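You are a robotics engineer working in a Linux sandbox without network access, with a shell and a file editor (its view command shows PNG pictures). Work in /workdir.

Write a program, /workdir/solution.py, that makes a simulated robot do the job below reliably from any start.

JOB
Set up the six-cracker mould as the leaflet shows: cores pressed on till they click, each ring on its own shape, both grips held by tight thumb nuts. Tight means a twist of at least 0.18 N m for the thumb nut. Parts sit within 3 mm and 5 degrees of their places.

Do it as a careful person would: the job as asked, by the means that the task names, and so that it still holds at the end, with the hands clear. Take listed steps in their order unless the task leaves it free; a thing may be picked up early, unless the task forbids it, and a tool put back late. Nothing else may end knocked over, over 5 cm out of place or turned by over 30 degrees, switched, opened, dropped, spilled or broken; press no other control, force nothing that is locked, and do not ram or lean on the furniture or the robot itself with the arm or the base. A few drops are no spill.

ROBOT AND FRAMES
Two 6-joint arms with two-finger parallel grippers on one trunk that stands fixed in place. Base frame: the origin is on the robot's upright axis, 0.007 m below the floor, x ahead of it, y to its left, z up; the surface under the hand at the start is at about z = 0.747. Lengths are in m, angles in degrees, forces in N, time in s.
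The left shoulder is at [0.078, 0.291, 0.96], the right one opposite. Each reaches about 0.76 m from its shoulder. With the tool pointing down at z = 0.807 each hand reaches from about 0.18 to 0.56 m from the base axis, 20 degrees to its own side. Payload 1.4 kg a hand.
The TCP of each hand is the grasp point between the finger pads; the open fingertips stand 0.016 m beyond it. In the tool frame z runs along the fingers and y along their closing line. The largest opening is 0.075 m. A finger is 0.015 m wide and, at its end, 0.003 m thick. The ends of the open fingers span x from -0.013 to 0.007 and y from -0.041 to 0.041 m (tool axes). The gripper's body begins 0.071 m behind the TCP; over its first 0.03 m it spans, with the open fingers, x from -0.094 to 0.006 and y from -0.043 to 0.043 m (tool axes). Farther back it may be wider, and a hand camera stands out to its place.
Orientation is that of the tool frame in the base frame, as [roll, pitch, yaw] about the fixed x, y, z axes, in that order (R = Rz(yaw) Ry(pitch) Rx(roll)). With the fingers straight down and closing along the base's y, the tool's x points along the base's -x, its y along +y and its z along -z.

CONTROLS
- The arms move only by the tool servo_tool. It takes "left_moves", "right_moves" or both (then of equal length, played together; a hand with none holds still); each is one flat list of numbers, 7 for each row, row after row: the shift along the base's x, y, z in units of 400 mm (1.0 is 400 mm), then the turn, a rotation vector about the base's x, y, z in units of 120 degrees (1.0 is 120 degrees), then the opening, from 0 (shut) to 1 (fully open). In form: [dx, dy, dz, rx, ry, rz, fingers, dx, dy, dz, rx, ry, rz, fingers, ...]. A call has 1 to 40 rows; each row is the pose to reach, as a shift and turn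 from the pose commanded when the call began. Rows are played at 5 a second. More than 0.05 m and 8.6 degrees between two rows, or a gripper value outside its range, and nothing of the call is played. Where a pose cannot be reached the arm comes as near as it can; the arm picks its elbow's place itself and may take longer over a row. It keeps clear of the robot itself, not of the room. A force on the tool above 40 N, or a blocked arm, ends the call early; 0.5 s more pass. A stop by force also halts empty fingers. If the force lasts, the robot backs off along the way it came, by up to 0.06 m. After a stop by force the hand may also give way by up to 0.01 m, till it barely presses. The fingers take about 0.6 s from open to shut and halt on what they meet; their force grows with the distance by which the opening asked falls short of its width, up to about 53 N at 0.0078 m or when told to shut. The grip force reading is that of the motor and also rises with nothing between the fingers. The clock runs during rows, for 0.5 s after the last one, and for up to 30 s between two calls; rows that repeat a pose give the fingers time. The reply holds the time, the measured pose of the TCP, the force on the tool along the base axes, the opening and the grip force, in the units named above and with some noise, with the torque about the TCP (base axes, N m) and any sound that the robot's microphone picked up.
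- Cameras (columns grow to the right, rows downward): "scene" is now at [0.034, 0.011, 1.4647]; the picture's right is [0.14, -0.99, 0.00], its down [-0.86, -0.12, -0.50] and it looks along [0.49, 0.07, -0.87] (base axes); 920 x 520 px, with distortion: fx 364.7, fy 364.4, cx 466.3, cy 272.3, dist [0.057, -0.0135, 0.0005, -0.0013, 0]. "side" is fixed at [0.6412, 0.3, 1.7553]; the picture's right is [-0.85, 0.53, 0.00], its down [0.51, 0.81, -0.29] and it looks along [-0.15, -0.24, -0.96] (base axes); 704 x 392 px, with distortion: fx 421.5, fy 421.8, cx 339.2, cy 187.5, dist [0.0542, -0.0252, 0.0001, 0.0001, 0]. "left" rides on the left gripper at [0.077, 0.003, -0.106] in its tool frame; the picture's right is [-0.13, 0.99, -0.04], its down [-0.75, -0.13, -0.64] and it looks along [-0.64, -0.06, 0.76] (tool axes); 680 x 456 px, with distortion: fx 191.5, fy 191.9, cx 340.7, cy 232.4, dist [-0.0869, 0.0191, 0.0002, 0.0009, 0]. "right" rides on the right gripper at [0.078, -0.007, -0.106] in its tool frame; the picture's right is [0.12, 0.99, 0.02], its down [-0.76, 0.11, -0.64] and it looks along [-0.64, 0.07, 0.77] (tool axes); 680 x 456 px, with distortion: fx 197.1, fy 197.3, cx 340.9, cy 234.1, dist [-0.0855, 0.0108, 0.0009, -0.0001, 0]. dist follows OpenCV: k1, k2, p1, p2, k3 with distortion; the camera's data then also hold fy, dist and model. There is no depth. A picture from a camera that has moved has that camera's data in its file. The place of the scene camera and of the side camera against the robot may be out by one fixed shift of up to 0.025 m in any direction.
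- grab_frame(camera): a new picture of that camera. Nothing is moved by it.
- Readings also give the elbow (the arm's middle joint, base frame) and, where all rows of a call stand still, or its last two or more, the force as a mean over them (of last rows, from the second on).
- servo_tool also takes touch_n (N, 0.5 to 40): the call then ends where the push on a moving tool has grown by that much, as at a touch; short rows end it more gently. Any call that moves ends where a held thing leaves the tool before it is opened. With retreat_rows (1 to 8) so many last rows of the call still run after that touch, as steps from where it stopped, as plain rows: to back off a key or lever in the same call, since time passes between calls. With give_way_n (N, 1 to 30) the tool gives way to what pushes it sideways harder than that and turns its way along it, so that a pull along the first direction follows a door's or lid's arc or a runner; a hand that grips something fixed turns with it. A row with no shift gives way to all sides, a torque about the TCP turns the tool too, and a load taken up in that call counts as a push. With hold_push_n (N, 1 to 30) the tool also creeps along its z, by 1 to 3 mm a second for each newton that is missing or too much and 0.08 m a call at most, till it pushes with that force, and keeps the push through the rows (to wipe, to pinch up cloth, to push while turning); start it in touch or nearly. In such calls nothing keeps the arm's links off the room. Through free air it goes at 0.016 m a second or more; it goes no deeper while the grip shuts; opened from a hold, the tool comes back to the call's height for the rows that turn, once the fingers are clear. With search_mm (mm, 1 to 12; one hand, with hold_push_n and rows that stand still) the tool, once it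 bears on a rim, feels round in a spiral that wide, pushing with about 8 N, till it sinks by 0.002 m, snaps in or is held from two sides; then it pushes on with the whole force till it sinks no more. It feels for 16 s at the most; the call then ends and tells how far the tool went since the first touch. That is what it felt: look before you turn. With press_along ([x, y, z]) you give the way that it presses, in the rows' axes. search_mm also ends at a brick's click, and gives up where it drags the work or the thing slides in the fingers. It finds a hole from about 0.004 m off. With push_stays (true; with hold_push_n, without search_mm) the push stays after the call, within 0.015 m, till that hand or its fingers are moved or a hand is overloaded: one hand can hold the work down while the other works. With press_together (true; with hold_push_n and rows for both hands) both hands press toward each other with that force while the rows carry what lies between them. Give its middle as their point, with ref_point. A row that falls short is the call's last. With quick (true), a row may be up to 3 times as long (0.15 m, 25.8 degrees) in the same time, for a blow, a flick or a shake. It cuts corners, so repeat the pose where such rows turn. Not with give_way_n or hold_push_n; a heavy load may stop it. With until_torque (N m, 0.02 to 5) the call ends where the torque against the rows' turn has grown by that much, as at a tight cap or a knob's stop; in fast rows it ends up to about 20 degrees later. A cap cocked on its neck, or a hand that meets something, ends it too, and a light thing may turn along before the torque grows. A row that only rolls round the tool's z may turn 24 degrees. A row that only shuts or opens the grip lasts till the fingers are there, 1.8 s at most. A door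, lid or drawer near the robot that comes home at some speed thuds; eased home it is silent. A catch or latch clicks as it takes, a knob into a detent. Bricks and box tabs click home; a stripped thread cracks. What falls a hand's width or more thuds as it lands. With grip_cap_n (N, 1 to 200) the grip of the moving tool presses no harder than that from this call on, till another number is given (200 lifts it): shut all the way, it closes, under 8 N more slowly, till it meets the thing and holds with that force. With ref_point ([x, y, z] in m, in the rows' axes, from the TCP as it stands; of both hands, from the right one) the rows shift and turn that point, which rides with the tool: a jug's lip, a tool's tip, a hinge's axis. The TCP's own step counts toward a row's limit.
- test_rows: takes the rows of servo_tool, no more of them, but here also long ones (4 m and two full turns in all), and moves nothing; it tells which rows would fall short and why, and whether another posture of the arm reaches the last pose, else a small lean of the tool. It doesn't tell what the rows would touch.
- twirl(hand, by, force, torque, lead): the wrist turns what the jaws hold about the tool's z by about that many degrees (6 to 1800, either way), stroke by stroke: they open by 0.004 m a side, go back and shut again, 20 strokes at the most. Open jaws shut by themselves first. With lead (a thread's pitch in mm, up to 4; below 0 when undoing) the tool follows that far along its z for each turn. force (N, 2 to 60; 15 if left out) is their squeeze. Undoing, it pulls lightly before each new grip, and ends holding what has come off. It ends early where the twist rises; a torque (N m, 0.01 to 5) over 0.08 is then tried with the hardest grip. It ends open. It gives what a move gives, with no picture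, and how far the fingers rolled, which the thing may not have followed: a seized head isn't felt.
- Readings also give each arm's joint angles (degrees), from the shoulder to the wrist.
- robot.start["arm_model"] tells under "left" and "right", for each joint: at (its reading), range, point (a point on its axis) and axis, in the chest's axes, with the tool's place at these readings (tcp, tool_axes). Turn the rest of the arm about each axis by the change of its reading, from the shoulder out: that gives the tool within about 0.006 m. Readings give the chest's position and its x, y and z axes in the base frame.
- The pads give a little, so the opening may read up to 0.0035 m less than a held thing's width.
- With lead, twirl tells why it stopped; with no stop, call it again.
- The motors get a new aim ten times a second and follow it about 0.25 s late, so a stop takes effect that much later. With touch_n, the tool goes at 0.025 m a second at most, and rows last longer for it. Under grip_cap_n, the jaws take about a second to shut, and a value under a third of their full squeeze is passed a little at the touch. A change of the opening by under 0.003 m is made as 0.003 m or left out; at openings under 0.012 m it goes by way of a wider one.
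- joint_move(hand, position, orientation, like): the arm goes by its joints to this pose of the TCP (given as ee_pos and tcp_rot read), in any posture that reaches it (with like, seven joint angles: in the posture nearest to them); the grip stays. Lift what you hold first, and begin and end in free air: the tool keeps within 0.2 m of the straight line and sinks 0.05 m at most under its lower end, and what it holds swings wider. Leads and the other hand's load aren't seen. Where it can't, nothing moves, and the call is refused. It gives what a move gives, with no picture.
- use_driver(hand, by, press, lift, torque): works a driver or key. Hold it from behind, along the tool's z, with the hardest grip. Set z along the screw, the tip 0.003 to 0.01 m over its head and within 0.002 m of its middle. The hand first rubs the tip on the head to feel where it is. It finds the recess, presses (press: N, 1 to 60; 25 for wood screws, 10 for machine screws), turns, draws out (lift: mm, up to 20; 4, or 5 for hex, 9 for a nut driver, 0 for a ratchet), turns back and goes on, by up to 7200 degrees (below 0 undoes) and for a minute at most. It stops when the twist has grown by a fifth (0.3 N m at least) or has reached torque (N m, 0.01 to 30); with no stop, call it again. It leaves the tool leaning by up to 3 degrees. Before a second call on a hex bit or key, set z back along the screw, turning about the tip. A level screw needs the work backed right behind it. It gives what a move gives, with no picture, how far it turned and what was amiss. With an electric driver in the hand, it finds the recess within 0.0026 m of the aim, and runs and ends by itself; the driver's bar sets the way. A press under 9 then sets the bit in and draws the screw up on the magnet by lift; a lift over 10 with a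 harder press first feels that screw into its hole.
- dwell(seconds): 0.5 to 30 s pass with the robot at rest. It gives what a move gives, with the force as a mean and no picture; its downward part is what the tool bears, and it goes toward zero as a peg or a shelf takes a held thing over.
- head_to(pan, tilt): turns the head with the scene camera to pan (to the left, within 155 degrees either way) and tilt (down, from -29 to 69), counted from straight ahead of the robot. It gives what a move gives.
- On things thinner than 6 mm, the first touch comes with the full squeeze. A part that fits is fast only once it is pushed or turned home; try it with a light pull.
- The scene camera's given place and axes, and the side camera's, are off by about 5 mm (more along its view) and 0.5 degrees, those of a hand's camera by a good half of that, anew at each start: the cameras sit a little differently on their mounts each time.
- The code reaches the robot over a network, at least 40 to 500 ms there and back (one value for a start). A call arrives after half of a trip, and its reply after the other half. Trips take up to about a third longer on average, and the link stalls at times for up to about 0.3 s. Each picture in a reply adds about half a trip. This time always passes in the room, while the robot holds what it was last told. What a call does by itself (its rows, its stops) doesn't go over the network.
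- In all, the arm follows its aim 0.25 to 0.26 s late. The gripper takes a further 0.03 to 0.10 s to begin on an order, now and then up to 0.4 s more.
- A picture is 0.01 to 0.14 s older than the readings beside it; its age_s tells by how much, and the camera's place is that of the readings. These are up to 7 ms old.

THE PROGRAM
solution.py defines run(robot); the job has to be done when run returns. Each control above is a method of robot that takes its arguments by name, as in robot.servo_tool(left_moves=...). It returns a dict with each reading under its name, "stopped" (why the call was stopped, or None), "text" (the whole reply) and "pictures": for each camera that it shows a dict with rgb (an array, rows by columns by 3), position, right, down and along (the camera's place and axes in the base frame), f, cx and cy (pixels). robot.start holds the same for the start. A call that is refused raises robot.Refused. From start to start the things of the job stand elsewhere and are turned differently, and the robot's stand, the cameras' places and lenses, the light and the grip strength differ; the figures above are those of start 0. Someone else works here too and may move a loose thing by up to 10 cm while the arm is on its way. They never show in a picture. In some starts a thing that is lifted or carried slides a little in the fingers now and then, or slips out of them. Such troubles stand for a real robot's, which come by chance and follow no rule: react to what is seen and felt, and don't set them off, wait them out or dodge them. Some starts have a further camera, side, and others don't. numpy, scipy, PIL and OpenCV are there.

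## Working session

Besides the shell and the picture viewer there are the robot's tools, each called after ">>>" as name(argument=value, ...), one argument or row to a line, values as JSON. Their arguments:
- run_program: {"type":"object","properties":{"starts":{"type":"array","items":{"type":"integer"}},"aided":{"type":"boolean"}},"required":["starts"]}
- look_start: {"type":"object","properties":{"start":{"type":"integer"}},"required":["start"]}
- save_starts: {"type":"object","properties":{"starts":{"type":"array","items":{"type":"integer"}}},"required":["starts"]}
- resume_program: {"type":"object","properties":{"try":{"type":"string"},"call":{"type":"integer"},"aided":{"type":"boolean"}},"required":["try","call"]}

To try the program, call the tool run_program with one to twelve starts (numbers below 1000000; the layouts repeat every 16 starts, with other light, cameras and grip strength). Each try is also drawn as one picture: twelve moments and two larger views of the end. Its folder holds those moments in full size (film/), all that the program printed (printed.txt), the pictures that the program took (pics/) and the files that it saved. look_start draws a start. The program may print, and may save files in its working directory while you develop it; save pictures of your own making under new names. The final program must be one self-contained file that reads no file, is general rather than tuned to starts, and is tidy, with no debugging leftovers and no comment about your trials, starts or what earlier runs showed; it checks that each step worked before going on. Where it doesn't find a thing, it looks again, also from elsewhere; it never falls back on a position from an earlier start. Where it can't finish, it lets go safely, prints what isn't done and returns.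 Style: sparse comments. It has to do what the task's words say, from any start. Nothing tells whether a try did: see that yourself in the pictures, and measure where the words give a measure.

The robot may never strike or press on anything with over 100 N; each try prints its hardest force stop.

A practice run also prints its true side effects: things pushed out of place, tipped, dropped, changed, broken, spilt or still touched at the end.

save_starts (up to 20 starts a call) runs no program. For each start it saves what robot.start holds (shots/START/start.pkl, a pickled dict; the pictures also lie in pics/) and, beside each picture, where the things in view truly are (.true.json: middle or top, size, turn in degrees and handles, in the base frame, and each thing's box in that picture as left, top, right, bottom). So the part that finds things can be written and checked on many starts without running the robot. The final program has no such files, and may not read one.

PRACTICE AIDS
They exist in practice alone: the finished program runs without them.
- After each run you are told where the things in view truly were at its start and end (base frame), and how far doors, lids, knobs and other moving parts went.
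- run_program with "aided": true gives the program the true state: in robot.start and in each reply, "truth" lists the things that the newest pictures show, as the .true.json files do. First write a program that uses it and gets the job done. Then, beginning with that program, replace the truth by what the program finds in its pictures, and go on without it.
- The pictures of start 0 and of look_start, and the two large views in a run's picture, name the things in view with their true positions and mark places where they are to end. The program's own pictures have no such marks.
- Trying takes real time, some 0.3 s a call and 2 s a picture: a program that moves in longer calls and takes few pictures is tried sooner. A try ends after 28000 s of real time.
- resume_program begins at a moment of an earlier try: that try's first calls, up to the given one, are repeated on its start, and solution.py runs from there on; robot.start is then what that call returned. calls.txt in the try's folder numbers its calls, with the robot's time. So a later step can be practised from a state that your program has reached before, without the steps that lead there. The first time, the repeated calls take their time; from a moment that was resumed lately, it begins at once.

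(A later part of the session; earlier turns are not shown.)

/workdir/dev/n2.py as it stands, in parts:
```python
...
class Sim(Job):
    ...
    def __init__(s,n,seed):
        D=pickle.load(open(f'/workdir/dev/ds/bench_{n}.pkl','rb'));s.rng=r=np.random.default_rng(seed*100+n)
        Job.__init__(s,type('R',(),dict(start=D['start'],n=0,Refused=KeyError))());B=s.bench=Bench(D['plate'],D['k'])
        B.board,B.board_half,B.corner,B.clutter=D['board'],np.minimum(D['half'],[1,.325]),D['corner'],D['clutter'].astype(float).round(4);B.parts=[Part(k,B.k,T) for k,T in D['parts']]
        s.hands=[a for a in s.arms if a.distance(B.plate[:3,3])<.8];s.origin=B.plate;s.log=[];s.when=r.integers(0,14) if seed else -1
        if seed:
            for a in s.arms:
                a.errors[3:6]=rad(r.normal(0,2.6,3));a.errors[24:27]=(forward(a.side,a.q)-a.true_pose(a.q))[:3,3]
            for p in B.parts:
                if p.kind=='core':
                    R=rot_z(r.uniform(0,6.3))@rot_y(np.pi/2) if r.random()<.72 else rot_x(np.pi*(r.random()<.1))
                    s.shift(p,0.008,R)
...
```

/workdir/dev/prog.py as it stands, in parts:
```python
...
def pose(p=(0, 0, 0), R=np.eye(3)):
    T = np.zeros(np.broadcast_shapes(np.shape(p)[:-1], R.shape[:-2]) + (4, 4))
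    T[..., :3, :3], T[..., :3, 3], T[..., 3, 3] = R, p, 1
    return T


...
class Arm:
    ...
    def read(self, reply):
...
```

```bash
cd /workdir && cat dev/src/d_arm.py dev/src/e_calib.py
```

```text
# ---------------------------------------------------------------- arms

STIFFNESS = np.array([80.0, 80, 80, 10, 10, 10])
FULL_GAP = 0.075
SLIDING_LAG = rad([0.24, 0.8, 0.2, 0.2, 0.38, 0.34])
FINGER = np.array([(0.007, 0, 0.015), (-0.004, 0, 0.015), (0.007, 0.003, 0.015), (0.009, 0.022, -0.057),
                   (0.009, 0.023, -0.072), (0.009, 0, -0.072), (-0.06, 0, -0.07), (-0.06, 0.023, -0.07)])
PALM = np.array(list(itertools.product((0.008, -0.09), (-0.045, 0.045), (-0.068, -0.11))))
WRIST_BLOCK = np.array(list(itertools.product((-0.012, -0.075), (-0.032, 0.032), (-0.10, -0.19))))


def weight_torques(q):
    """Rough torque of gravity on the pitching joints and the wrist."""
    upper, fore, hand = q[1], q[1] + q[2], q[1] + q[2] + q[3]
    wrist = 1.3 * np.sin(hand) - 0.07 * np.cos(hand)
    elbow = wrist + 4.1 * np.sin(fore - 0.24)
    return np.array([0, elbow + 7 * np.sin(upper), elbow, wrist, 0.5 * np.sin(q[4]) * np.cos(hand), 0])


def camera_pose(picture):
    u, _, v = np.linalg.svd(np.array([picture["right"], picture["down"], picture["along"]], float).T)
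    return pose(picture["position"], u @ v)


def servo(paths, may_stop=False, **options):
    """Plays a list of joint aims for each of one or two arms."""
    arms = list(paths)
    paths = {arm: np.clip(paths[arm], JOINT_MIN + 0.005, JOINT_MAX - 0.005) for arm in arms}
    for first in range(0, len(paths[arms[0]]), 40):
        moves = {arm.name + "_moves": arm.rows(paths[arm][first:first + 40]) for arm in arms}
        reply = arms[0].robot.servo_tool(**moves, **options)
        fell_short = "out of reach" in reply["text"]
        for arm in arms:
            arm.aim = np.array(paths[arm][first:first + 40][-1])
            arm.read(reply)
            if reply["stopped"] or fell_short:
                arm.aim, arm.aim_known = arm.q.copy(), False
        if fell_short:
            raise Trouble("a move fell short")
        if reply["stopped"]:
            if not may_stop:
                raise Trouble(reply["stopped"])
            break
    return reply


class Arm:
    """One arm. Its joints are soft: aim is what they are told, q what the motors read, tool where the hand truly is."""

    def __init__(self, robot, name):
        self.robot, self.name, self.side = robot, name, {"left": -1, "right": 1}[name]
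        self.errors, self.lag = np.zeros(30), SLIDING_LAG.copy()
        self.held, self.hold, self.sounds = None, None, []
        self.palette, self.mount = Palette(), None
        self.read(robot.start)
        self.first_q, self.aim, self.aim_known = self.q, self.q.copy(), False
        self.opening = self.width = FULL_GAP

    def read(self, reply):
        def value(key):
            return np.array(reply[f"{self.name}_{key}"], float)

        q = rad(np.delete(value("joint angles"), 2) - [0, 0, 0, 0, 90, 0])
        T = pose(value("ee_pos"), Rotation.from_euler("xyz", value("tcp_rot"), degrees=True).as_matrix())
        weight = np.array([10.0, 10, 10, 1, 1, 1])
        A = np.vstack([jacobian(self.side, q, T[:3, 3]) * weight[:, None], np.eye(6)])
        self.q = q + np.linalg.lstsq(A, np.r_[weight * difference(T, forward(self.side, q)), np.zeros(6)], rcond=None)[0]
        self.gap, self.twist = float(value("finger_gap")), value("torque")[2]
        self.sounds += [line for line in reply["text"].splitlines() if line.startswith("heard")]
        if self.held:
            self.held.T = self.tool @ self.hold

    @property
    def drive(self):
        return np.clip((self.aim - self.q) / rad(0.1), -1, 1)

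    @property
    def camera_mount(self):
        return twisted(self.mount, self.errors[6:12])

    @property
    def root(self):
        return arm_root(self.side) + self.errors[24:27]

    @property
    def footing(self):
        """How the arm as a whole sits off its place on the trunk."""
        return pose(self.root, rot(self.errors[27:])) @ pose(-arm_root(self.side))

    def joint_error(self, q, drive):
        """True angles minus readings: offsets, backlash and bending under the arm's weight."""
        offset, _, backlash, bending, _ = self.errors.reshape(5, 6)
        return offset - backlash * drive + bending * weight_torques(q)

    def true_pose(self, q, drive=0):
        return self.footing @ forward(self.side, q + self.joint_error(q, drive))

    @property
    def tool(self):
        return self.true_pose(self.q, self.drive)

    def pinch_jacobian(self, q):
        q = q + self.joint_error(q, 0)
        return jacobian(self.side, q, apply(forward(self.side, q), PINCH))[:3]

    def bearing(self, point):
        return angle_of(point[:3] - self.root)

    def distance(self, point):
        return norm((point[:3] - self.root)[:2])

    def spare(self, T, opening=0.0):
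        """The angle left to the nearest joint limit at each of these poses; nearness to the robot's body counts likewise."""
        q = inverse(self.side, inv(self.footing) @ T) - self.errors[:6]
        joints = (np.minimum(q - JOINT_MIN, JOINT_MAX - q) * [1, 1, 0.5, 1, 1, 1]).min(-1)
        return np.nan_to_num(np.minimum(joints, 6 * body_clearance(self.side, q, opening)), nan=-1.0)

    def solve(self, T, drive=0):
        if self.spare(T) < rad(-2.5):
            raise Trouble("a pose is out of reach")
        q = inverse(self.side, inv(self.footing) @ T)
        return q - self.joint_error(q, drive)

    def rows(self, path):
        start = forward(self.side, self.aim)
        steps = [difference(forward(self.side, q), start) for q in path]
        return [float(x) for d in steps for x in (*d[:3] / 0.4, *deg(d[3:]) / 120, self.opening / FULL_GAP)]

    def line(self, start, end, speed=0.2, least=1):
        """Joint aims from start to end, at up to speed metres a second and easing in and out."""
        poses = [forward(self.side, q) for q in np.linspace(start, end, 9)]
        steps = np.array([difference(b, a) for a, b in zip(poses, poses[1:])])
        length = 8 * max(norm(steps[:, :3], axis=1).max(), 0.3 * norm(steps[:, 3:], axis=1).max())
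        count = max(int(np.ceil(1.25 * length / (0.2 * speed))), least)
        return [start + (t - 0.25 * np.sin(2 * np.pi * t) / (2 * np.pi)) * (end - start) for t in np.arange(1, count + 1) / count]

    def reset_aim(self):
        """After a stop the aim is unknown; a joint move to where the arm stands sets it anew."""
        if self.aim_known:
            return
        T = forward(self.side, self.q)
        try:
            reply = self.robot.joint_move(hand=self.name, position=T[:3, 3].tolist(),
                                          orientation=Rotation.from_matrix(T[:3, :3]).as_euler("xyz", degrees=True).tolist())
        except self.robot.Refused:
            return
        self.aim, self.aim_known = self.q.copy(), not reply["stopped"]
        self.read(reply)

    def swing(self, *stations):
        self.reset_aim()
        servo({self: [q for a, b in zip((self.aim,) + stations, stations) for q in self.line(a, b)]})
        self.aim_known &= abs(self.aim - self.q).max() < rad(2.2)
        if not self.aim_known: note('  DESYNC', self.robot.n, deg(self.aim - self.q).round(1))  # dev

    def descent(self, q):
        """A step of the joints that lowers the pinch straight by 3 cm with every joint turning, so that none sticks."""
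        J, step, give = self.pinch_jacobian(q), rad([1.0, 2.8, 2.3, 0, 0, 2.0]), np.array([0.01, 1, 1, 100, 100, 0.01])
        return step + give * (J.T @ np.linalg.solve(J * give @ J.T, -0.03 * UP - J @ step))

    def above(self, q, height):
        for _ in range(3):
            q = q - self.descent(q) * height / 0.09
        return q

    def land(self, T, height=0.03, free=False):
        """Comes down to a pose from straight above it, allowing for the joints' friction. free: it meets nothing there."""
        self.reset_aim()
        way = np.clip(self.descent(self.solve(T)) / (2 * self.lag), -1, 1)
        goal = self.solve(T, way)
        path = self.line(self.aim, self.above(goal, height), 0.1, 2)
        path += [self.above(goal, h) + way * self.lag for h in np.linspace(height, 0, int(height / 0.0075 + 1.5))[1:]]
        servo({self: path})
        if free:
            self.lag = np.clip(self.lag + 0.15 * way * (goal - self.q), 0.4 * SLIDING_LAG, 1.8 * SLIDING_LAG)

    def rise(self, height):
        self.reset_aim()
        way = np.clip(self.descent(self.q) / (2 * self.lag), -1, 1)
        path = [self.above(self.q, h) - way * self.lag for h in np.linspace(0, height, int(height / 0.01 + 2))[1:]]
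        servo({self: self.line(self.aim, path[0]) + path[1:]})

    def pushing(self, q, force):
        """The aim at which the arm, held up at q, bears straight down with this force."""
        return q - self.pinch_jacobian(q)[2] * force / STIFFNESS

    def bear(self, q, force, may_stop=False):
        return servo({self: self.line(self.aim, self.pushing(q, force), 0.1, 3)}, may_stop)

    def wiggle(self, T, force):
        """Bears down lightly at T while it twists the held part to and fro and pushes it round with growing force."""
        middle, path = (T @ self.hold)[:3, 3], []
        for i, size in enumerate(np.r_[np.linspace(0.2, 1, 26), 0.5, 0]):
            turn = pose(middle, rot_z(rad(3) * np.sin(np.pi * (i + 1) / 2))) @ pose(-middle)
            q = self.solve(turn @ T)
            path.append(q + self.pinch_jacobian(q).T @ (force * size * heading(0.7 * i) - 2.5 * UP) / STIFFNESS)
        servo({self: self.line(self.aim, path[0]) + path[1:]})

    def relax(self, opening=None):
        """Takes the load off what the hand touches, and then opens if told to."""
        self.reset_aim()
        servo({self: self.line(self.aim, self.q, 0.1, 2)})
        if opening:
            self.fingers(opening)

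    def leading(self, T, distance, goal, direction):
        """The aim that leads the hand from T along a direction; beyond the goal it only adds to the force."""
        q = self.solve(shifted(T, min(distance, max(goal, 0)) * direction))
        return q + self.pinch_jacobian(q).T @ (direction * 500 * max(distance - max(goal, 0), 0) + UP) / STIFFNESS

    def tracing(self, poses, force=0):
        """Aims that lead the hand through these poses against its friction."""
        qs = np.array([self.solve(T) for T in poses])
        ways = np.clip(np.gradient(qs, axis=0) / rad(0.1), -1, 1)
        path = [self.pushing(q, force) + way * self.lag for q, way in zip(qs, ways)]
        return self.line(self.aim, path[0]) + path[1:]

    def fingers(self, opening, force=200):
        self.opening = float(np.clip(opening, 0, FULL_GAP))
        servo({self: [self.aim] * 3}, grip_cap_n=force)

    @property
    def gripping(self):
        return self.gap > 0.0004 and abs(self.gap + 0.001 - self.width) < 0.0035

    def clasp(self, width, force=200):
        """Shuts the fingers and tells whether they met something of this width."""
        self.width = width
        self.fingers(0, force)
        return self.gripping

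    def shoot(self):
        picture = self.robot.grab_frame(camera=self.name)["pictures"][self.name]
        if self.mount is None:
            self.mount = inv(forward(self.side, self.q)) @ camera_pose(picture)
        return picture, self.q, self.drive, self.gap

    def view(self, picture, q, drive, gap):
        tool = self.true_pose(q, drive)
        view = View(picture, tool @ self.camera_mount, self.palette)
        view.tool = tool
        for side in (-1, 1):
            view.hide(apply(tool, (FINGER + [0, gap / 2, 0]) * [1, side, 1]), 2)
        for block in (PALM, WRIST_BLOCK):
            view.hide(apply(tool, block), 4)
        return view

    def look(self):
        return self.view(*self.shoot())


# ---------------------------------------------------------------- self-calibration on the plate

FINGER_TIP = np.array([0.0039, 0.0011, 0.0147])
# An arm's errors, six each: joint offsets, the camera's mount, backlash, bending and the arm's footing.
ARM_MEAN = rad(np.r_[np.zeros(12), 0.09, 0, 0, 0, 0.04, 0, 0, 0, 0, 0.26, 0, 0, np.zeros(6)])
ARM_SIGMA = np.r_[rad([0.7, 0.4, 0.4, 3, 3, 3]), [0.003] * 3, rad([0.35] * 3), rad([0.1, 0.02, 0.02, 0.05, 0.1, 0.1]),
                  rad([0.001, 0.02, 0.05, 0.1, 0.15, 0.001]), [0.015] * 3, rad([0.4, 0.4, 0.001])]


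def finger_tips(gap):
    return (FINGER_TIP + [0, gap / 2, 0]) * [[1, -1, 1], [1, 1, 1]]


def find_finger_tips(views, gap):
    """Pixels of the two open finger tips: they are what stays dark in all the views."""
    view, found = views[0], []
    for tip, root in zip(finger_tips(gap), finger_tips(gap + 0.008) - [0.004, 0, 0.033]):
        a, b = view.project(apply(view.tool, [tip, root]))
        unit = (a - b) / norm(a - b) * view.focal[0] / 200
        along, across = np.arange(-22, 16, 0.2), np.arange(-20, 20, 0.2)
        grid = a + along[:, None, None] * unit + across[:, None] * [-unit[1], unit[0]]
        patch = np.percentile([v.sample(v.rgb, grid)[..., 1] for v in views], 70, axis=0)
        dark = patch < (np.percentile(patch[:40], 15) + np.median(patch[-50:])) / 2
        labels = cv2.connectedComponents(dark.astype(np.uint8))[1]
        finger = labels == np.bincount(labels[0], dark[0], 2).argmax()
        end = np.nonzero(finger.any(1))[0].max()
        if not 15 <= end < len(along) - 5:
            return None
        found.append(grid[end, int(round(np.nonzero(finger[end - 15:end + 1])[1].mean()))])
    return np.array(found)


class Sighting:
    """The plate as a hand's camera saw it, and the joint readings at that time."""

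    def __init__(self, arm, shot, view, fit):
        self.arm, self.q, self.drive = arm, shot[1], shot[2]
        self.seen = inv(view.T) @ fit.T
        axes = np.kron(np.eye(2), view.T[:3, :3])
        lever = np.eye(6)
        lever[:3, 3:] = -np.cross(np.eye(3), self.seen[:3, 3])
        spread = np.linalg.inv(6 * axes.T @ fit.information @ axes + 1e-3 * np.eye(6))
        self.weight = np.linalg.inv(np.linalg.cholesky(spread + lever @ np.diag([5e-4] * 3 + [2e-3] * 3) ** 2 @ lever.T))

    def miss(self, plate, k):
        camera = self.arm.true_pose(self.q, self.drive) @ self.arm.camera_mount
        return self.weight @ difference(inv(camera) @ plate, pose(k * self.seen[:3, 3], self.seen[:3, :3]))


def calibrate(sightings, tips, plate):
    """Fits the errors of the arms and their cameras; returns the plate's pose and the scale of the parts."""
    arms = list({s.arm: None for s in sightings})

    def misses(x, arm):
        arm.errors = x[5:].reshape(len(arms), -1)[arms.index(arm)]
        rows = [s.miss(pose(x[:3], rot_z(x[3])), x[4]) for s in sightings if s.arm is arm]
        rows.append((arm.true_pose(arm.first_q) - forward(arm.side, arm.first_q))[:3, 3] / 0.003)
        if arm in tips:
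            lens, gap, pixels = tips[arm]
            rows.append((lens.project(apply(lens.T @ inv(arm.camera_mount), finger_tips(gap))) - pixels).ravel() / 0.5)
        return np.concatenate(rows)

    x = np.r_[plate[:3, 3], yaw_of(plate), 1.0, np.tile(ARM_MEAN, len(arms))]
    mean, stiffness = x.copy(), np.diag(np.r_[[0.1] * 5, np.tile(ARM_SIGMA, len(arms))] ** -2.0)
    for softness in (1000, 30, 8, 3, 3, 3):
        A, b = stiffness.copy(), stiffness @ (x - mean)
        for i, arm in enumerate(arms):
            own = np.r_[:5, 5 + i * len(ARM_SIGMA) + np.arange(len(ARM_SIGMA))]
            miss = misses(x, arm)
            J = np.stack([misses(x + 1e-6 * d, arm) - miss for d in np.eye(len(x))[own]], 1) / 1e-6
            weight = 1 / (1 + (miss / softness) ** 2)
            A[np.ix_(own, own)] += J.T @ (J * weight[:, None])
            b[own] += J.T @ (weight * miss)
        x = x - np.linalg.solve(A, b)
    if max(np.median(abs(misses(x, arm))) for arm in arms) > 2:
        raise Trouble("the hands' cameras disagree with the joints")
    return pose(x[:3], rot_z(x[3])), x[4]
```

```bash
cd /workdir && cat dev/src/b_vision.py
```

```text
# ---------------------------------------------------------------- shapes

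class Prism:
    """Upright prism over a convex outline. It is hollow if it has a wall, and its top edge may be bevelled."""

    def __init__(self, colour, sides, width, low, high, wall=0.0, length=None, centre=(0, 0), turn=0.0, bevel=0.0):
        self.colour, self.low, self.high, self.wall = colour, low, high, wall
        angles = turn + 2 * np.pi * np.arange(sides) / sides
        self.normals = n = np.c_[np.cos(angles), np.sin(angles), np.zeros(sides)]
        half = np.full(sides, width / 2)
        half[1::2] = (length or width) / 2
        self.offsets = half + n[:, :2] @ centre
        self.centre = np.array([*centre, (low + high) / 2])
        profile = [(0, low), (0, high - bevel)] + [(bevel, high)] * bool(bevel) + [(wall, high), (wall, low)] * bool(wall)
        self.rims = [self.corners(self.offsets - inset) + z * UP for inset, z in profile]
        self.faces = [-UP, n] + [n + UP] * bool(bevel) + [UP] + [-n, -UP] * bool(wall)
        self.points = np.vstack([self.rims[0], self.rims[0] + (high - low) * UP])
        self.radius = norm(self.points - self.centre, axis=1).max()

    def filled(self, d=(0, 0, 0)):
        return Prism(self.colour, len(self.normals), 2 * self.offsets[0], self.low + d[2], self.high + d[2], 0.0,
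                     2 * self.offsets[1], d[:2], angle_of(self.normals[0]))

    def corners(self, offsets):
        a, b = np.roll(self.normals, 1, 0), self.normals
        da, db = np.roll(offsets, 1), offsets
        det = a[:, 0] * b[:, 1] - a[:, 1] * b[:, 0]
        return np.c_[(da * b[:, 1] - db * a[:, 1]) / det, (db * a[:, 0] - da * b[:, 0]) / det, 0 * det]

    def silhouette(self, eye, step):
        """Points along the outline seen from eye, and the outward direction across the line of sight."""
        foot, n = self.rims[0], self.normals
        facing = n @ eye > self.offsets
        edge = (facing != np.roll(facing, 1)) & (self.high > self.low)
        starts, ends, outs = [foot[edge]], [self.rims[1][edge]], [(n + np.roll(n, 1, 0))[edge]]
        for rim, face, next_face in zip(self.rims, self.faces, self.faces[1:]):
            edge = ((eye - rim) * face).sum(1) * ((eye - rim) * next_face).sum(1) < 0
            starts.append(rim[edge])
            ends.append(np.roll(rim, -1, 0)[edge])
            outs.append((face + next_face)[edge])
        starts, runs, outs = np.vstack(starts), np.vstack(ends) - np.vstack(starts), np.vstack(outs)
        lengths = norm(np.cross(runs, starts - eye), axis=1) / norm(starts - eye, axis=1) + 1e-9
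        total = np.cumsum(lengths)
        s = np.arange(step / 2, total[-1], step)
        i = np.searchsorted(total, s)
        X = starts[i] + runs[i] * (1 - (total[i] - s) / lengths[i])[:, None]
        out = np.cross(runs[i], X - eye)
        return X, out * (np.sign((out * outs[i]).sum(1)) / norm(out, axis=1))[:, None]

    def hit(self, eye, X):
        """Where the rays from eye through X first meet the prism: 1 at X, infinite for a miss."""
        def span(normals, offsets):
            rate = (X - eye) @ normals.T + 1e-15
            t = (offsets - normals @ eye) / rate
            return np.where(rate < 0, t, -np.inf).max(1), np.where(rate > 0, t, np.inf).min(1)

        first, last = span(np.vstack([self.normals, UP, -UP]), np.r_[self.offsets, self.high, -self.low])
        if self.wall:
            enter, leave = span(self.normals, self.offsets - self.wall)
            first = np.where((enter < first) & (first < leave), leave, first)
        return np.where((first <= last) & (first > 0), first, np.inf)


# ---------------------------------------------------------------- pictures

# Each colour is a stretch in (red against green, yellow against blue), as logarithms.
COLOURS = {
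    "white": [(0.0, 0.0), (0.02, 0.06)],
    "board": [(0.22, 0.45), (0.28, 0.62)],
    "table": [(-0.30, -0.25), (-0.35, -0.60)],
    "green": [(-0.35, 0.25), (-0.55, 0.65)],
    "pink": [(0.45, -0.05), (1.00, -0.10)],
    "yellow": [(0.12, 1.00), (0.30, 1.50)],
    "brown": [(0.62, 0.45), (0.85, 0.75)],
}
GROUNDS = ("white", "board", "table")
CHROMA_STEP, CHROMA_BINS = 0.025, 160
GAMMA = 1.3
SWELL = 4.0


def chroma(rgb, white):
    L = np.log(rgb / white + 8)
    return np.stack([L[..., 0] - L[..., 1], (L[..., 0] + L[..., 1]) / 2 - L[..., 2]], -1)


class Palette:
    """What the colours of the job look like to one camera."""

    def __init__(self):
        self.white = np.ones(3, np.float32)
        self.colours = {name: np.array(ends) for name, ends in COLOURS.items()}
        self.update()

    def update(self):
        axis = (np.arange(CHROMA_BINS) - CHROMA_BINS / 2 + 0.5) * CHROMA_STEP
        grid = np.stack(np.meshgrid(axis, axis, indexing="ij"), -1)
        far = {}
        for name, shades in self.colours.items():
            for a, b in zip(shades, shades[1:]):
                t = np.clip((grid - a) @ (b - a) / ((b - a) @ (b - a) + 1e-9), 0, 1)
                far[name] = np.minimum(far.get(name, np.inf), norm((grid - a - t[..., None] * (b - a)) * [1.4, 1], axis=-1))
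        self.tables = {}
        for name, own in far.items():
            other = np.min([d * (1 if n in GROUNDS else 2) for n, d in far.items() if n != name], 0)
            self.tables[name] = np.clip(0.5 + 1.2 * (other - own) / (other + own + 1e-6), 0, 1).astype(np.float32).ravel()
        # White in the shade takes on much of the colour round it.
        tinge = np.max([grid @ c.mean(0) / norm(c.mean(0)) ** 2 for name, c in self.colours.items() if name != "white"], 0)
        self.tables["white"] = np.clip(1.3 - 1.2 * tinge, 0, 1).astype(np.float32).ravel()


class View:
    """A picture and the pose of its camera. Pixels that the robot itself hides are blind."""

    def __init__(self, picture, T, palette):
        self.rgb = np.asarray(picture["rgb"], np.float32)
        self.T, self.palette = T, palette
        self.focal = np.array([picture["f"], picture.get("fy", picture["f"])])
        self.middle = np.array([picture["cx"], picture["cy"]])
        self.dist = np.array(picture.get("dist", np.zeros(5)), float)
        self.blind = np.zeros(self.rgb.shape[:2], np.float32)
        self.maps, self.bins = {}, None

    @property
    def eye(self):
        return self.T[:3, 3]

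    def project(self, X):
        c = (X - self.eye) @ self.T[:3, :3]
        depth = np.maximum(c[..., 2], 1e-4)
        x, y = c[..., 0] / depth, c[..., 1] / depth
        k1, k2, p1, p2, k3 = self.dist
        r = np.minimum(x * x + y * y, 6.0)
        g = 1 + r * (k1 + r * (k2 + r * k3))
        u = np.stack([x * g + 2 * p1 * x * y + p2 * (r + 2 * x * x), y * g + 2 * p2 * x * y + p1 * (r + 2 * y * y)], -1)
        return np.where((r < 6)[..., None], u, 9 * u / norm(u + 1e-9, axis=-1, keepdims=True)) * self.focal + self.middle

    def on_level(self, pixels, z):
        """The points at height z that these pixels show."""
        u = (np.array(pixels, float).reshape(-1, 1, 2) - self.middle) / self.focal
        rays = np.c_[cv2.undistortPoints(u, np.eye(3), self.dist)[:, 0], np.ones(len(u))] @ self.T[:3, :3].T
        return self.eye + rays * ((z - self.eye[2]) / np.minimum(rays[:, 2], -0.02))[:, None]

    def pixel_size(self, point):
        return norm(point - self.eye) / self.focal[0]

    def sample(self, image, pixels, outside=0.0):
        grid = pixels.astype(np.float32).reshape(-1, pixels.shape[-2], 2)
        if not grid.size:
            return np.zeros(pixels.shape[:-1] + image.shape[2:], np.float32)
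        values = cv2.remap(image, grid, None, cv2.INTER_LINEAR, borderValue=outside)
        return values.reshape(pixels.shape[:-1] + image.shape[2:])

    def sees(self, pixels):
        return self.sample(self.blind, pixels, 1.0) < 0.01

    def likeness(self, colour):
        """For each pixel, from 0 to 1, how much it has that colour."""
        if self.bins is None:
            cell = np.clip(chroma(self.rgb, self.palette.white) / CHROMA_STEP + CHROMA_BINS / 2, 0, CHROMA_BINS - 1)
            self.bins = cell[..., 0].astype(int) * CHROMA_BINS + cell[..., 1].astype(int)
        if colour not in self.maps:
            self.maps[colour] = self.palette.tables[colour][self.bins]
            if colour == "white":
                self.maps[colour] *= np.clip(self.rgb[..., 1] / 20 - 1, 0, 1)
        return self.maps[colour]

    def repaint(self):
        self.maps, self.bins = {}, None

    def mask(self, X, margin):
        """The pixels that a convex body ahead of the camera covers."""
        hull = cv2.convexHull(self.project(X).round().astype(np.int32))
        image = cv2.fillConvexPoly(np.zeros(self.blind.shape, np.uint8), hull, 1)
        return cv2.polylines(image, [hull], True, 1, 2 * margin) > 0

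    def cover(self, X, margin):
        """The same for a body that may reach behind the camera."""
        def ahead(points):
            local = (points - self.eye) @ self.T[:3, :3]
            return points[2.3 * local[:, 2] > norm(local[:, :2], axis=1)]

        if len(ahead(X)) < len(X):
            X = ahead(np.linspace(X[:, None], X[None], 9).reshape(-1, 3))
        return self.mask(X, margin) if len(X) >= 3 else np.zeros(self.blind.shape, bool)

    def hide(self, X, margin):
        self.blind[self.cover(X, margin)] = 1

    def blobs(self, colour, least):
        count, _, stats, centres = cv2.connectedComponentsWithStats(
            ((self.likeness(colour) > 0.5) & (self.blind == 0)).astype(np.uint8))
        keep = [i for i in range(1, count) if stats[i, cv2.CC_STAT_AREA] >= least]
        return centres[keep], stats[keep, cv2.CC_STAT_AREA]


# ---------------------------------------------------------------- fitting shapes to pictures

def outline(view, shape, T, others=(), gap=2.5):
    """The visible outline of a shape at pose T: points and directions in its own frame, and colours."""
    eye = apply(inv(T), view.eye)
    parts = []
    for prism in shape:
        size = view.pixel_size(apply(T, prism.centre))
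        X, out = prism.silhouette(eye, max(gap * size, min(prism.radius / 12, 0.006)))
        if prism.wall:
            keep = np.isinf(prism.hit(eye, X + 1.5 * size * out))
            X, out = X[keep], out[keep]
        parts.append((X, out * size, np.full(len(X), prism.colour, object), np.full(len(X), id(prism))))
    X, out, colours, owners = (np.concatenate(p) for p in zip(*parts))
    world = apply(T, X - out)
    sight = world - view.eye
    keep = np.ones(len(X), bool)
    for other, place in [(shape, T), *others]:
        local, local_eye = apply(inv(place), world), apply(inv(place), view.eye)
        for prism in other:
            near = norm(np.cross(apply(place, prism.centre) - view.eye, sight), axis=1) < prism.radius * norm(sight, axis=1)
            near &= owners != id(prism)
            if near.any():
                keep[near] &= prism.hit(local_eye, local[near]) > 1
    return X[keep], out[keep], colours[keep]


def contrast(view, edge, T, shifts=np.zeros((1, 3)), depth=1.5):
    """How well an outline parts its colour from the rest, for each shift; and the share that is in view."""
    X, out, colours = edge
    total, seen = np.zeros(len(shifts)), np.zeros(len(shifts))
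    for colour in set(colours):
        own = colours == colour
        inner, outer = (view.project(apply(T, X[own] + s * depth * out[own]) + shifts[:, None]) for s in (-1, 1))
        visible = view.sees(inner) & view.sees(outer)
        like = view.likeness(colour)
        total += ((view.sample(like, inner) - view.sample(like, outer)) * visible).sum(1)
        seen += visible.sum(1)
    return total / np.maximum(seen, 0.5 * len(X) + 1), seen / (len(X) + 1e-9)


def disc(radius, step, heights=(0,)):
    axis = np.arange(-np.ceil(radius / step), np.ceil(radius / step) + 1) * step
    return np.array([(x, y, z) for x in axis for y in axis for z in heights if np.hypot(x, y) <= radius + step / 2])


def search(views, shape, poses, radius, others=()):
    """These poses, each at its best shift of up to radius, the best first."""
    size = views[0].pixel_size(poses[0][:3, 3])
    step = max(1.5 * size, radius / 10)
    shifts = disc(radius, step, (0, -0.002, 0.002, -0.004, 0.004) if len(views) > 1 else (0,))
    found = []
    for T in poses:
        scores = np.mean([contrast(v, outline(v, shape, T, others, 4), T, shifts, max(1.5, 0.8 * step / size))[0] for v in views], 0)
        found.append((scores.max(), shifted(T, shifts[scores.argmax()])))
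    return sorted(found, key=lambda f: -f[0])


def find_edges(view, edge, T, reach):
    """Looks for the true edge across each point of an outline, up to reach pixels away."""
    X, out, colours = edge
    at = view.project(apply(T, X))
    along = view.project(apply(T, X + 0.1 * np.cross(out, (X - apply(inv(T), view.eye))) / norm(T[:3, 3] - view.eye))) - at
    across = np.c_[along[:, 1], -along[:, 0]] / (norm(along, axis=1, keepdims=True) + 1e-12)
    across *= np.sign(((view.project(apply(T, X + out)) - at) * across).sum(1))[:, None]
    steps = np.arange(-reach - 5, reach + 5.1, 0.5)
    lines = at[:, None] + steps[:, None] * across[:, None]
    like = np.zeros(lines.shape[:2])
    for colour in set(colours):
        like[colours == colour] = view.sample(view.likeness(colour), lines[colours == colour])
    sums = np.cumsum(like, 1)
    middle = np.arange(10, len(steps) - 10)
    drop = (sums[:, middle - 1] - sums[:, middle - 6] - sums[:, middle + 5] + sums[:, middle]) / 5
    best = (drop * (1 - 0.3 * (steps[middle] / reach) ** 2)).argmax(1)
    rows = np.arange(len(X))
    near = middle[best][:, None] + np.arange(-10, 11)
    window = lines[rows[:, None], near]
    rgb = view.sample(view.rgb, window) ** GAMMA * 255 ** (1 - GAMMA)

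    # The edge is placed by the part of the inner colour that shading of the outer one cannot produce.
    inner, outer = rgb[:, 4:7].mean(1), rgb[:, -6:-2].mean(1) + 1
    shade = outer / norm(outer, axis=1, keepdims=True)
    brighter = ((inner - outer) * shade).sum(1, keepdims=True) * shade
    hue = inner - outer - brighter
    signal = hue + brighter / (1 + (norm(hue, axis=1, keepdims=True) / 6) ** 4)
    slope = -gaussian_filter1d(np.einsum("nsc,nc->ns", rgb, signal), 1.6, order=1, mode="nearest")
    peak = slope[:, 6:-6].argmax(1) + 6
    before, top, after = (slope[rows, peak + i] for i in (-1, 0, 1))
    where = steps[near[rows, peak]] + 0.25 * (after - before) / np.maximum(2 * top - before - after, 1e-6)
    good = (drop[rows, best] > 0.35) & view.sees(window[:, 6:-6]).all(1) & (top >= np.maximum(before, after))
    return X[good], (at + where[:, None] * across)[good], across[good]


def twisted(T, d):
    return pose(T[:3, 3] + d[:3], rot(d[3:]) @ T[:3, :3])


def difference(A, B):
    return np.r_[A[:3, 3] - B[:3, 3], rotvec(A[:3, :3] @ B[:3, :3].T)]


class Fit:
    """Pose of a shape fitted to the edges in some views, held near T by sigma (shifts, then turns, in these axes).

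    Blur and shade move all edges in or out alike; that swell is fitted too, so that it does not pass for distance."""

    def __init__(self, views, shape, T, sigma, others=(), reaches=(5, 3, 2), axes=np.eye(3)):
        scaled = np.kron(np.eye(2), axes) / sigma
        prior, stiffness, swell = T, block_diag(scaled @ scaled.T, SWELL), 0.0
        for reach in reaches:
            edges = [outline(view, shape, T, others) for view in views]
            marks = [find_edges(view, edge, T, reach) for view, edge in zip(views, edges)]

            def misses(P):
                return swell + np.concatenate([((v.project(apply(P, X)) - at) * n).sum(1) for v, (X, at, n) in zip(views, marks)])

            for _ in range(3):
                miss = misses(T)
                J = np.stack([(misses(twisted(T, 1e-5 * d)) - miss) / 1e-5 for d in np.eye(6)] + [np.ones(len(miss))], 1)
                weight = 1 / (1 + (miss / (0.25 * reach)) ** 2) / (0.5 * reach) ** 2
                normal = J.T @ (J * weight[:, None])
                step = -np.linalg.solve(normal + stiffness, J.T @ (weight * miss) + stiffness @ np.r_[difference(T, prior), swell])
                T, swell = twisted(T, step[:6]), swell + step[6]
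        self.T, self.information = T, normal[:6, :6]
        self.swell = swell  # dev
        self.count = int((abs(miss) < 0.8).sum())
        self.share = self.count / (sum(len(edge[0]) for edge in edges) + 1e-9)
        scores, seen = np.array([contrast(v, edge, T) for v, edge in zip(views, edges)])[..., 0].T
        self.found = self.share / (seen.mean() + 1e-9)
        self.merit = min((scores.mean() + self.share / max(seen.mean(), 0.5)) / 2, 0.15 + scores[seen > 0.4].min(initial=1))
```

```bash
cd /workdir && cat dev/hooks.py dev/exp/full.py dev/build.py dev/st.py
```

```text
# ======== dev only
import pickle as _pk, os as _os, time as _time, traceback as _tb
np.set_printoptions(precision=4, suppress=True, linewidth=170)
class Logged:
    def __init__(s, r, pics=False):
        _R[0] = s; s._t0 = _time.time(); s.limit = 1e9; s._pics = pics; s._r = r; s.start = r.start; s.Refused = r.Refused; s.n = 0; s.truth = r.start.get('truth'); s.last = r.start
        s._f = open('log.pkl', 'wb'); _pk.dump((0, 'start', {}, {a: b for a, b in r.start.items() if a != 'pictures'}), s._f)
    def __getattr__(s, name):
        def call(**k):
            if _time.time() - s._t0 > s.limit: raise RuntimeError('time limit')
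            s.n += 1
            try: r = getattr(s._r, name)(**k)
            except s.Refused as e:
                _pk.dump((s.n, name, k, {'refused': str(e)}), s._f); s._f.flush(); raise
            if r.get('truth'): s.truth = r['truth']
            if s._pics and name == 'grab_frame':
                p = dict(r['pictures'][k['camera']]); p['rgb'] = cv2.imencode('.png', np.asarray(p['rgb'], np.uint8))[1]; p['cam'] = k['camera']
                _os.makedirs('kept', exist_ok=True); _pk.dump(p, open(f'kept/{s.n}.pkl', 'wb'))
            if 'left_ee_pos' in r: s.last = r
            _pk.dump((s.n, name, k, {a: b for a, b in r.items() if a != 'pictures'}), s._f); s._f.flush()
            return r
        return call
def note(*a):
    with open('notes.txt', 'a') as f: print(*a, file=f)
def keep(name, x):
    with open(name + '.pkl', 'ab') as f: _pk.dump(x, f)
class _P(_pk.Pickler):
    def persistent_id(s, o):
        if isinstance(o, Logged): return '#robot'
        if isinstance(o, type) and globals().get(o.__name__) is o and o.__module__ == Logged.__module__: return o.__name__
    def reducer_override(s, o):
        if type(o).__module__ == Logged.__module__ and globals().get(type(o).__name__) is type(o):
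            import copyreg; return copyreg._reconstructor, (type(o), object, None), o.__dict__
        return NotImplemented
def save(job, label=''):
    r = job.robot; r.dwell(seconds=0.5)
    with open(f'state_{r.n}.pkl', 'wb') as f: _P(f).dump(job)
    note('STATE', r.n, label)
def restore(robot, path):
    class U(_pk.Unpickler):
        def persistent_load(s, i): return robot if i == '#robot' else globals()[i]
    robot.n = int(path.split('_')[-1][:-4])
    return U(open('/workdir/runs/' + path, 'rb')).load()
def mm(x): return (np.array(x) * 1e3).round(1)
_R = [None]
def snap(view, items, label, half=None):
    try:
        pts = [view.project(apply(T, outline(view, shape, T, gap=2.0)[0])) for shape, T in items]
        al = np.vstack(pts); H, W = view.blind.shape; al = al[(al[:, 0] > 0) & (al[:, 0] < W) & (al[:, 1] > 0) & (al[:, 1] < H)]
        c = (al.min(0) + al.max(0)) / 2 if len(al) else np.array([W, H]) / 2
        h = int(half or (max(np.ptp(al, axis=0).max() * 0.55 + 15, 36) if len(al) else 200)); S = 480 if half else 240
        x0, y0 = int(c[0]) - h, int(c[1]) - h; k = S / (2 * h)
        im = np.pad(view.rgb[..., ::-1].astype(np.uint8), ((600, 600), (600, 600), (0, 0)))[y0 + 600:y0 + 2 * h + 600, x0 + 600:x0 + 2 * h + 600]
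        im = cv2.resize(im, (S, S), interpolation=cv2.INTER_CUBIC)
        for u in (al - [x0, y0] + .5) * k - .5: cv2.circle(im, tuple((u * 16).astype(int)), 8, (255, 255, 0), -1, cv2.LINE_AA, 4)
        n = _R[0].n; cv2.putText(im, f'{n} {label}', (3, 14), 0, 0.45, (0, 255, 0), 1, cv2.LINE_AA)
        _os.makedirs('snaps', exist_ok=True); i = len(_os.listdir('snaps'))
        cv2.imwrite(f'snaps/{i:04d}_{n}_{label.split()[0]}.jpg', im, [cv2.IMWRITE_JPEG_QUALITY, 88])
    except Exception as e: note('snap failed', e)
_KIND = {'mould core': 'core', 'thumb nut': 'nut', 'wooden grip': 'grip', 'round ring': 'yellow', 'square ring': 'green', 'six-sided ring': 'pink'}
def audit(cell):
    T = [t for t in cell.robot.truth or [] if t['name'] in _KIND]; B = cell.bench; pairs = []
    for t in T:
        c = [p for p in B.parts if p.kind == _KIND[t['name']]]
        if c: pairs.append((t, min(c, key=lambda p: norm(p.middle - t['centre']))))
    if not pairs: return
    d = np.median([p.middle - t['centre'] for t, p in pairs], 0); out = []; used = []
    for t in T:
        c = [p for p in B.parts if p.kind == _KIND[t['name']] and p not in used and norm(p.middle - d - t['centre']) < 0.014]
        if c: used.append(min(c, key=lambda p: norm(p.middle - d - t['centre'])))
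        else: out.append(f"MISSED {_KIND[t['name']]} {t['centre']} t{t['tilt']}")
    out += [f'EXTRA {p.kind} {p.middle.round(3)}' for p in B.loose if p not in used]
    if out: note('audit', cell.robot.n, '; '.join(out))
def refresh(job):
    for p in job.bench.parts:
        q = Part(p.kind, job.bench.k, p.T)
        for a, b in q.__dict__.items():
            if a in ('shape', 'body', 'bulk', 'pinch', 'half_height') or a not in p.__dict__: setattr(p, a, b)
    for pal in [job.palette] + [a.palette for a in job.arms]: pal.update()
    for a in job.arms: a.errors = np.r_[a.errors, np.zeros(30 - len(a.errors))]; a.__dict__.setdefault('width', 0.075)
    job.setbacks, job.whim = 0, np.random.default_rng(0)
    if job.origin is None: job.origin = job.bench.plate @ pose([job.__dict__.get('drawn', 0), 0, 0])
    for s, t in zip(job.bench.seats, sum(leaflet_steps(job.bench.k), [])):
        for a, b in t.__dict__.items():
            if a not in ('part', 'done'): setattr(s, a, b)
def run(robot):
    robot = Logged(robot, pics=True); t0 = _time.time(); start = int(_os.getcwd().split('start')[-1]); arg = """@ARG"""
    opt = eval(arg) if arg.startswith('{') else {'state': arg} if arg else {}
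    robot.limit = opt.get('limit', 1e9); globals()['MOST_SETBACKS'] = opt.get('troubles', 4)
    try:
        if 'state' in opt:
            st = opt['state']; job = restore(robot, st[start] if isinstance(st, dict) else st); refresh(job); exec(opt.get('do', ''))
        else: job = Job(robot); job.prepare()
        job.skip = opt.get(start, 0)
        job.assemble()
    except Exception: note(_tb.format_exc()); print(_tb.format_exc()[-200:])
    note('END calls', robot.n, 't', robot.last.get('t'), 'real %.0f cpu %.0f' % (_time.time() - t0, _time.process_time()), 'not done:', [str(s) for s in job.bench.seats if not s.done])
import glob,sys,os
src=''.join(open(f).read() for f in sorted(glob.glob('/workdir/dev/src/*.py')))
open('/workdir/dev/prog.py','w').write(src+'\ndef note(*a): pass\ndef mm(x): return (np.array(x)*1e3).round(1)\ndef snap(*a,**k): pass\n')
if len(sys.argv)>1:
    if sys.argv[1]=='final': open('/workdir/solution.py','w').write(''.join(l for l in src.splitlines(True) if not l.rstrip().endswith('# dev')))
    else: open('/workdir/solution.py','w').write(src+'\n\n'+open('/workdir/dev/hooks.py').read()+'\n\n'+open(f'/workdir/dev/exp/{sys.argv[1]}.py').read().replace('@ARG',(sys.argv+[''])[2]))
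import sys; sys.path.insert(0,'/workdir/dev')
import types
src=open('/workdir/dev/prog.py').read()+'\n'+open('/workdir/dev/hooks.py').read()
exec(compile(src,'prog','exec'),globals())
from common import rundir,pickles,getpic
class Dummy:
    Refused=Exception
def state(run,n):
    job=restore(Dummy(),rundir(run).split("/")[-1]+f"/state_{n}.pkl");refresh(job);return job
KIND=_KIND
def snap(*a,**k): pass
NOTES=[]
def note(*a): NOTES.append(' '.join(map(str,a)))
```

```bash
cd /workdir && python3 - <<'E'
s=open('dev/n2.py').read()
s=s.replace("        if seed:\n            for a in s.arms:","        for a in s.arms: a.mount=pose([0.077,0,-0.106])\n        if seed:\n            for a in s.arms:",1)
open('dev/n2.py','w').write(s)
E
python3 dev/build.py full "{'limit':4200,'troubles':4}"; export OMP_NUM_THREADS=1; (timeout 500 python3 dev/n2.py 0:0 1:0 2:0 3:0 4:0 5:0 6:0 7:0 > /tmp/a.txt 2>&1 &  timeout 500 python3 dev/n2.py 8:0 9:0 10:0 11:0 12:0 13:0 14:0 15:0 > /tmp/b.txt 2>&1; wait); cat /tmp/a.txt /tmp/b.txt
```

```text
0:0 ok 12s  c5 c5 c2 c3 c2 c3 g3 wall643 t25/154 t15/154
1:0 ok 10s  n2 ce5 c3 c3 c4 slide-110 c2 c2 wall650 wall690 slide30 t45/112 n2 t30/140 slide70
2:0 ok 8s  ce5 c2 c3 ce5 c2 t15/154 t15/154
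3:0 ok 12s  ce5 c2 c2 ce6 c2 ce5 slide-40 c2 c2 Gr4! t15/154 t40/126 slide30
4:0 FAIL no part for the far middle pink ring can be had 15s 4 c5 c2 c2 ce5 c2 c2 y2 gr2
5:0 FAIL a green ring is out of reach 8s 4 ce5 c2 c2 c2 c2 c2 ce5 c3 n3 slide-120 c3 p2 y10! y3 wall685 wall685 wall685 wall685
6:0 ok 8s  c2 slide-75 c3 c3 p3 g3 slide30 t25/126 t45/112 slide35
7:0 FAIL no part for the far right yellow ring can be had 7s 4 ce12! c2 slide-55 c3 c2 wall683 g3
8:0 ok 12s 1 c2 ce5 c2 n2 c2 ce5 c2 slide-95 c3 g3 p3 y12 y11 y11 y11 y11 y5 slide30 slide-60 t15/154 t40/112 slide115
9:0 FAIL no part for the far middle core can be had 4s 4 n2 c3 c3 slide-65
10:0 FAIL no part for the far right core can be had 8s 4 ce5 c2 c3 n2 ce5 c2 c5 n3 slide-95 c2
11:0 ok 8s  c3 c5 c5 slide-85 OFF-yellow c3 c3 wall637 wall686 g3 slide30 slide-55 t15/154 t40/112 slide100
12:0 ok 10s  c2 c2 c2 slide-60 ce5 c2 g3 g3 y10! y3 slide30 slide-60 t15/154 t45/126 slide80
13:0 FAIL no part for the far left green ring can be had 9s 4 ce5 c2 c3 c2 c2 wall692
14:0 FAIL a green ring is out of reach 6s 4 c2 c3 c2 slide-105 OFF-yellow p3 wall699 wall779 wall779 wall779 wall779
15:0 ok 12s  c3 c2 c5 ce5 c6 c2 slide-120 c5 c3 c3 c3 g4 wall691 slide30 t35/126 t35/112 slide80
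```

```bash
cd /workdir && export OMP_NUM_THREADS=1; python3 dev/n2.py 4:0 5:0 7:0 9:0 v7
```

```text
4:0 FAIL no part for the far middle pink ring can be had 15s 4 c5 c2 c2 ce5 c2 c2 y2 gr2
TROUBLE 15 no part for the far middle pink ring can be had ['advance']
MOVE 16 pink [465.9 176.6 767. ] tilt 0 cost inf False
MOVE 16 green [ 589. -201.  765.] tilt 0 cost inf False
TROUBLE 16 no part for the far middle pink ring can be had ['advance']
MOVE 17 pink [465.9 176.6 767. ] tilt 0 cost inf False
MOVE 17 green [ 589. -201.  765.] tilt 0 cost inf False
TROUBLE 17 no part for the far middle pink ring can be had ['advance']
5:0 FAIL a green ring is out of reach 9s 4 ce5 c2 c2 c2 c2 c2 ce5 c3 n3 slide-120 c3 p2 y10! y3 wall685 wall685 wall685 wall685
TROUBLE 20 a green ring is out of reach ['advance', 'free', 'fetch', 'by_wall']
MOVE 21 green [ 738.8 -208.1  761. ] tilt 0 cost inf False
TROUBLE 21 a green ring is out of reach ['advance', 'free', 'fetch', 'by_wall']
MOVE 22 green [ 738.8 -208.1  761. ] tilt 0 cost inf False
TROUBLE 22 a green ring is out of reach ['advance', 'free', 'fetch', 'by_wall']
MOVE 23 green [ 738.8 -208.1  761. ] tilt 0 cost inf False
TROUBLE 23 a green ring is out of reach ['advance', 'free', 'fetch', 'by_wall']
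7:0 FAIL no part for the far right yellow ring can be had 7s 4 ce12! c2 slide-55 c3 c2 wall683 g3
TROUBLE 17 no part for the far right yellow ring can be had ['advance']
MOVE 18 yellow [676.3 311.  755. ] tilt 0 cost inf False
TROUBLE 18 no part for the far right yellow ring can be had ['advance']
MOVE 19 yellow [676.3 311.  755. ] tilt 0 cost inf False
TROUBLE 19 no part for the far right yellow ring can be had ['advance']
MOVE 20 yellow [676.3 311.  755. ] tilt 0 cost inf False
TROUBLE 20 no part for the far right yellow ring can be had ['advance']
9:0 FAIL no part for the far middle core can be had 4s 4 n2 c3 c3 slide-65
TROUBLE 10 no part for the far middle core can be had ['advance']
MOVE 11 core [363.8 127.8 741.4] tilt 89 cost inf False
TROUBLE 11 no part for the far middle core can be had ['advance']
MOVE 12 core [363.8 127.8 741.4] tilt 89 cost inf False
TROUBLE 12 no part for the far middle core can be had ['advance']
MOVE 13 core [363.8 127.8 741.4] tilt 89 cost inf False
TROUBLE 13 no part for the far middle core can be had ['advance']
```

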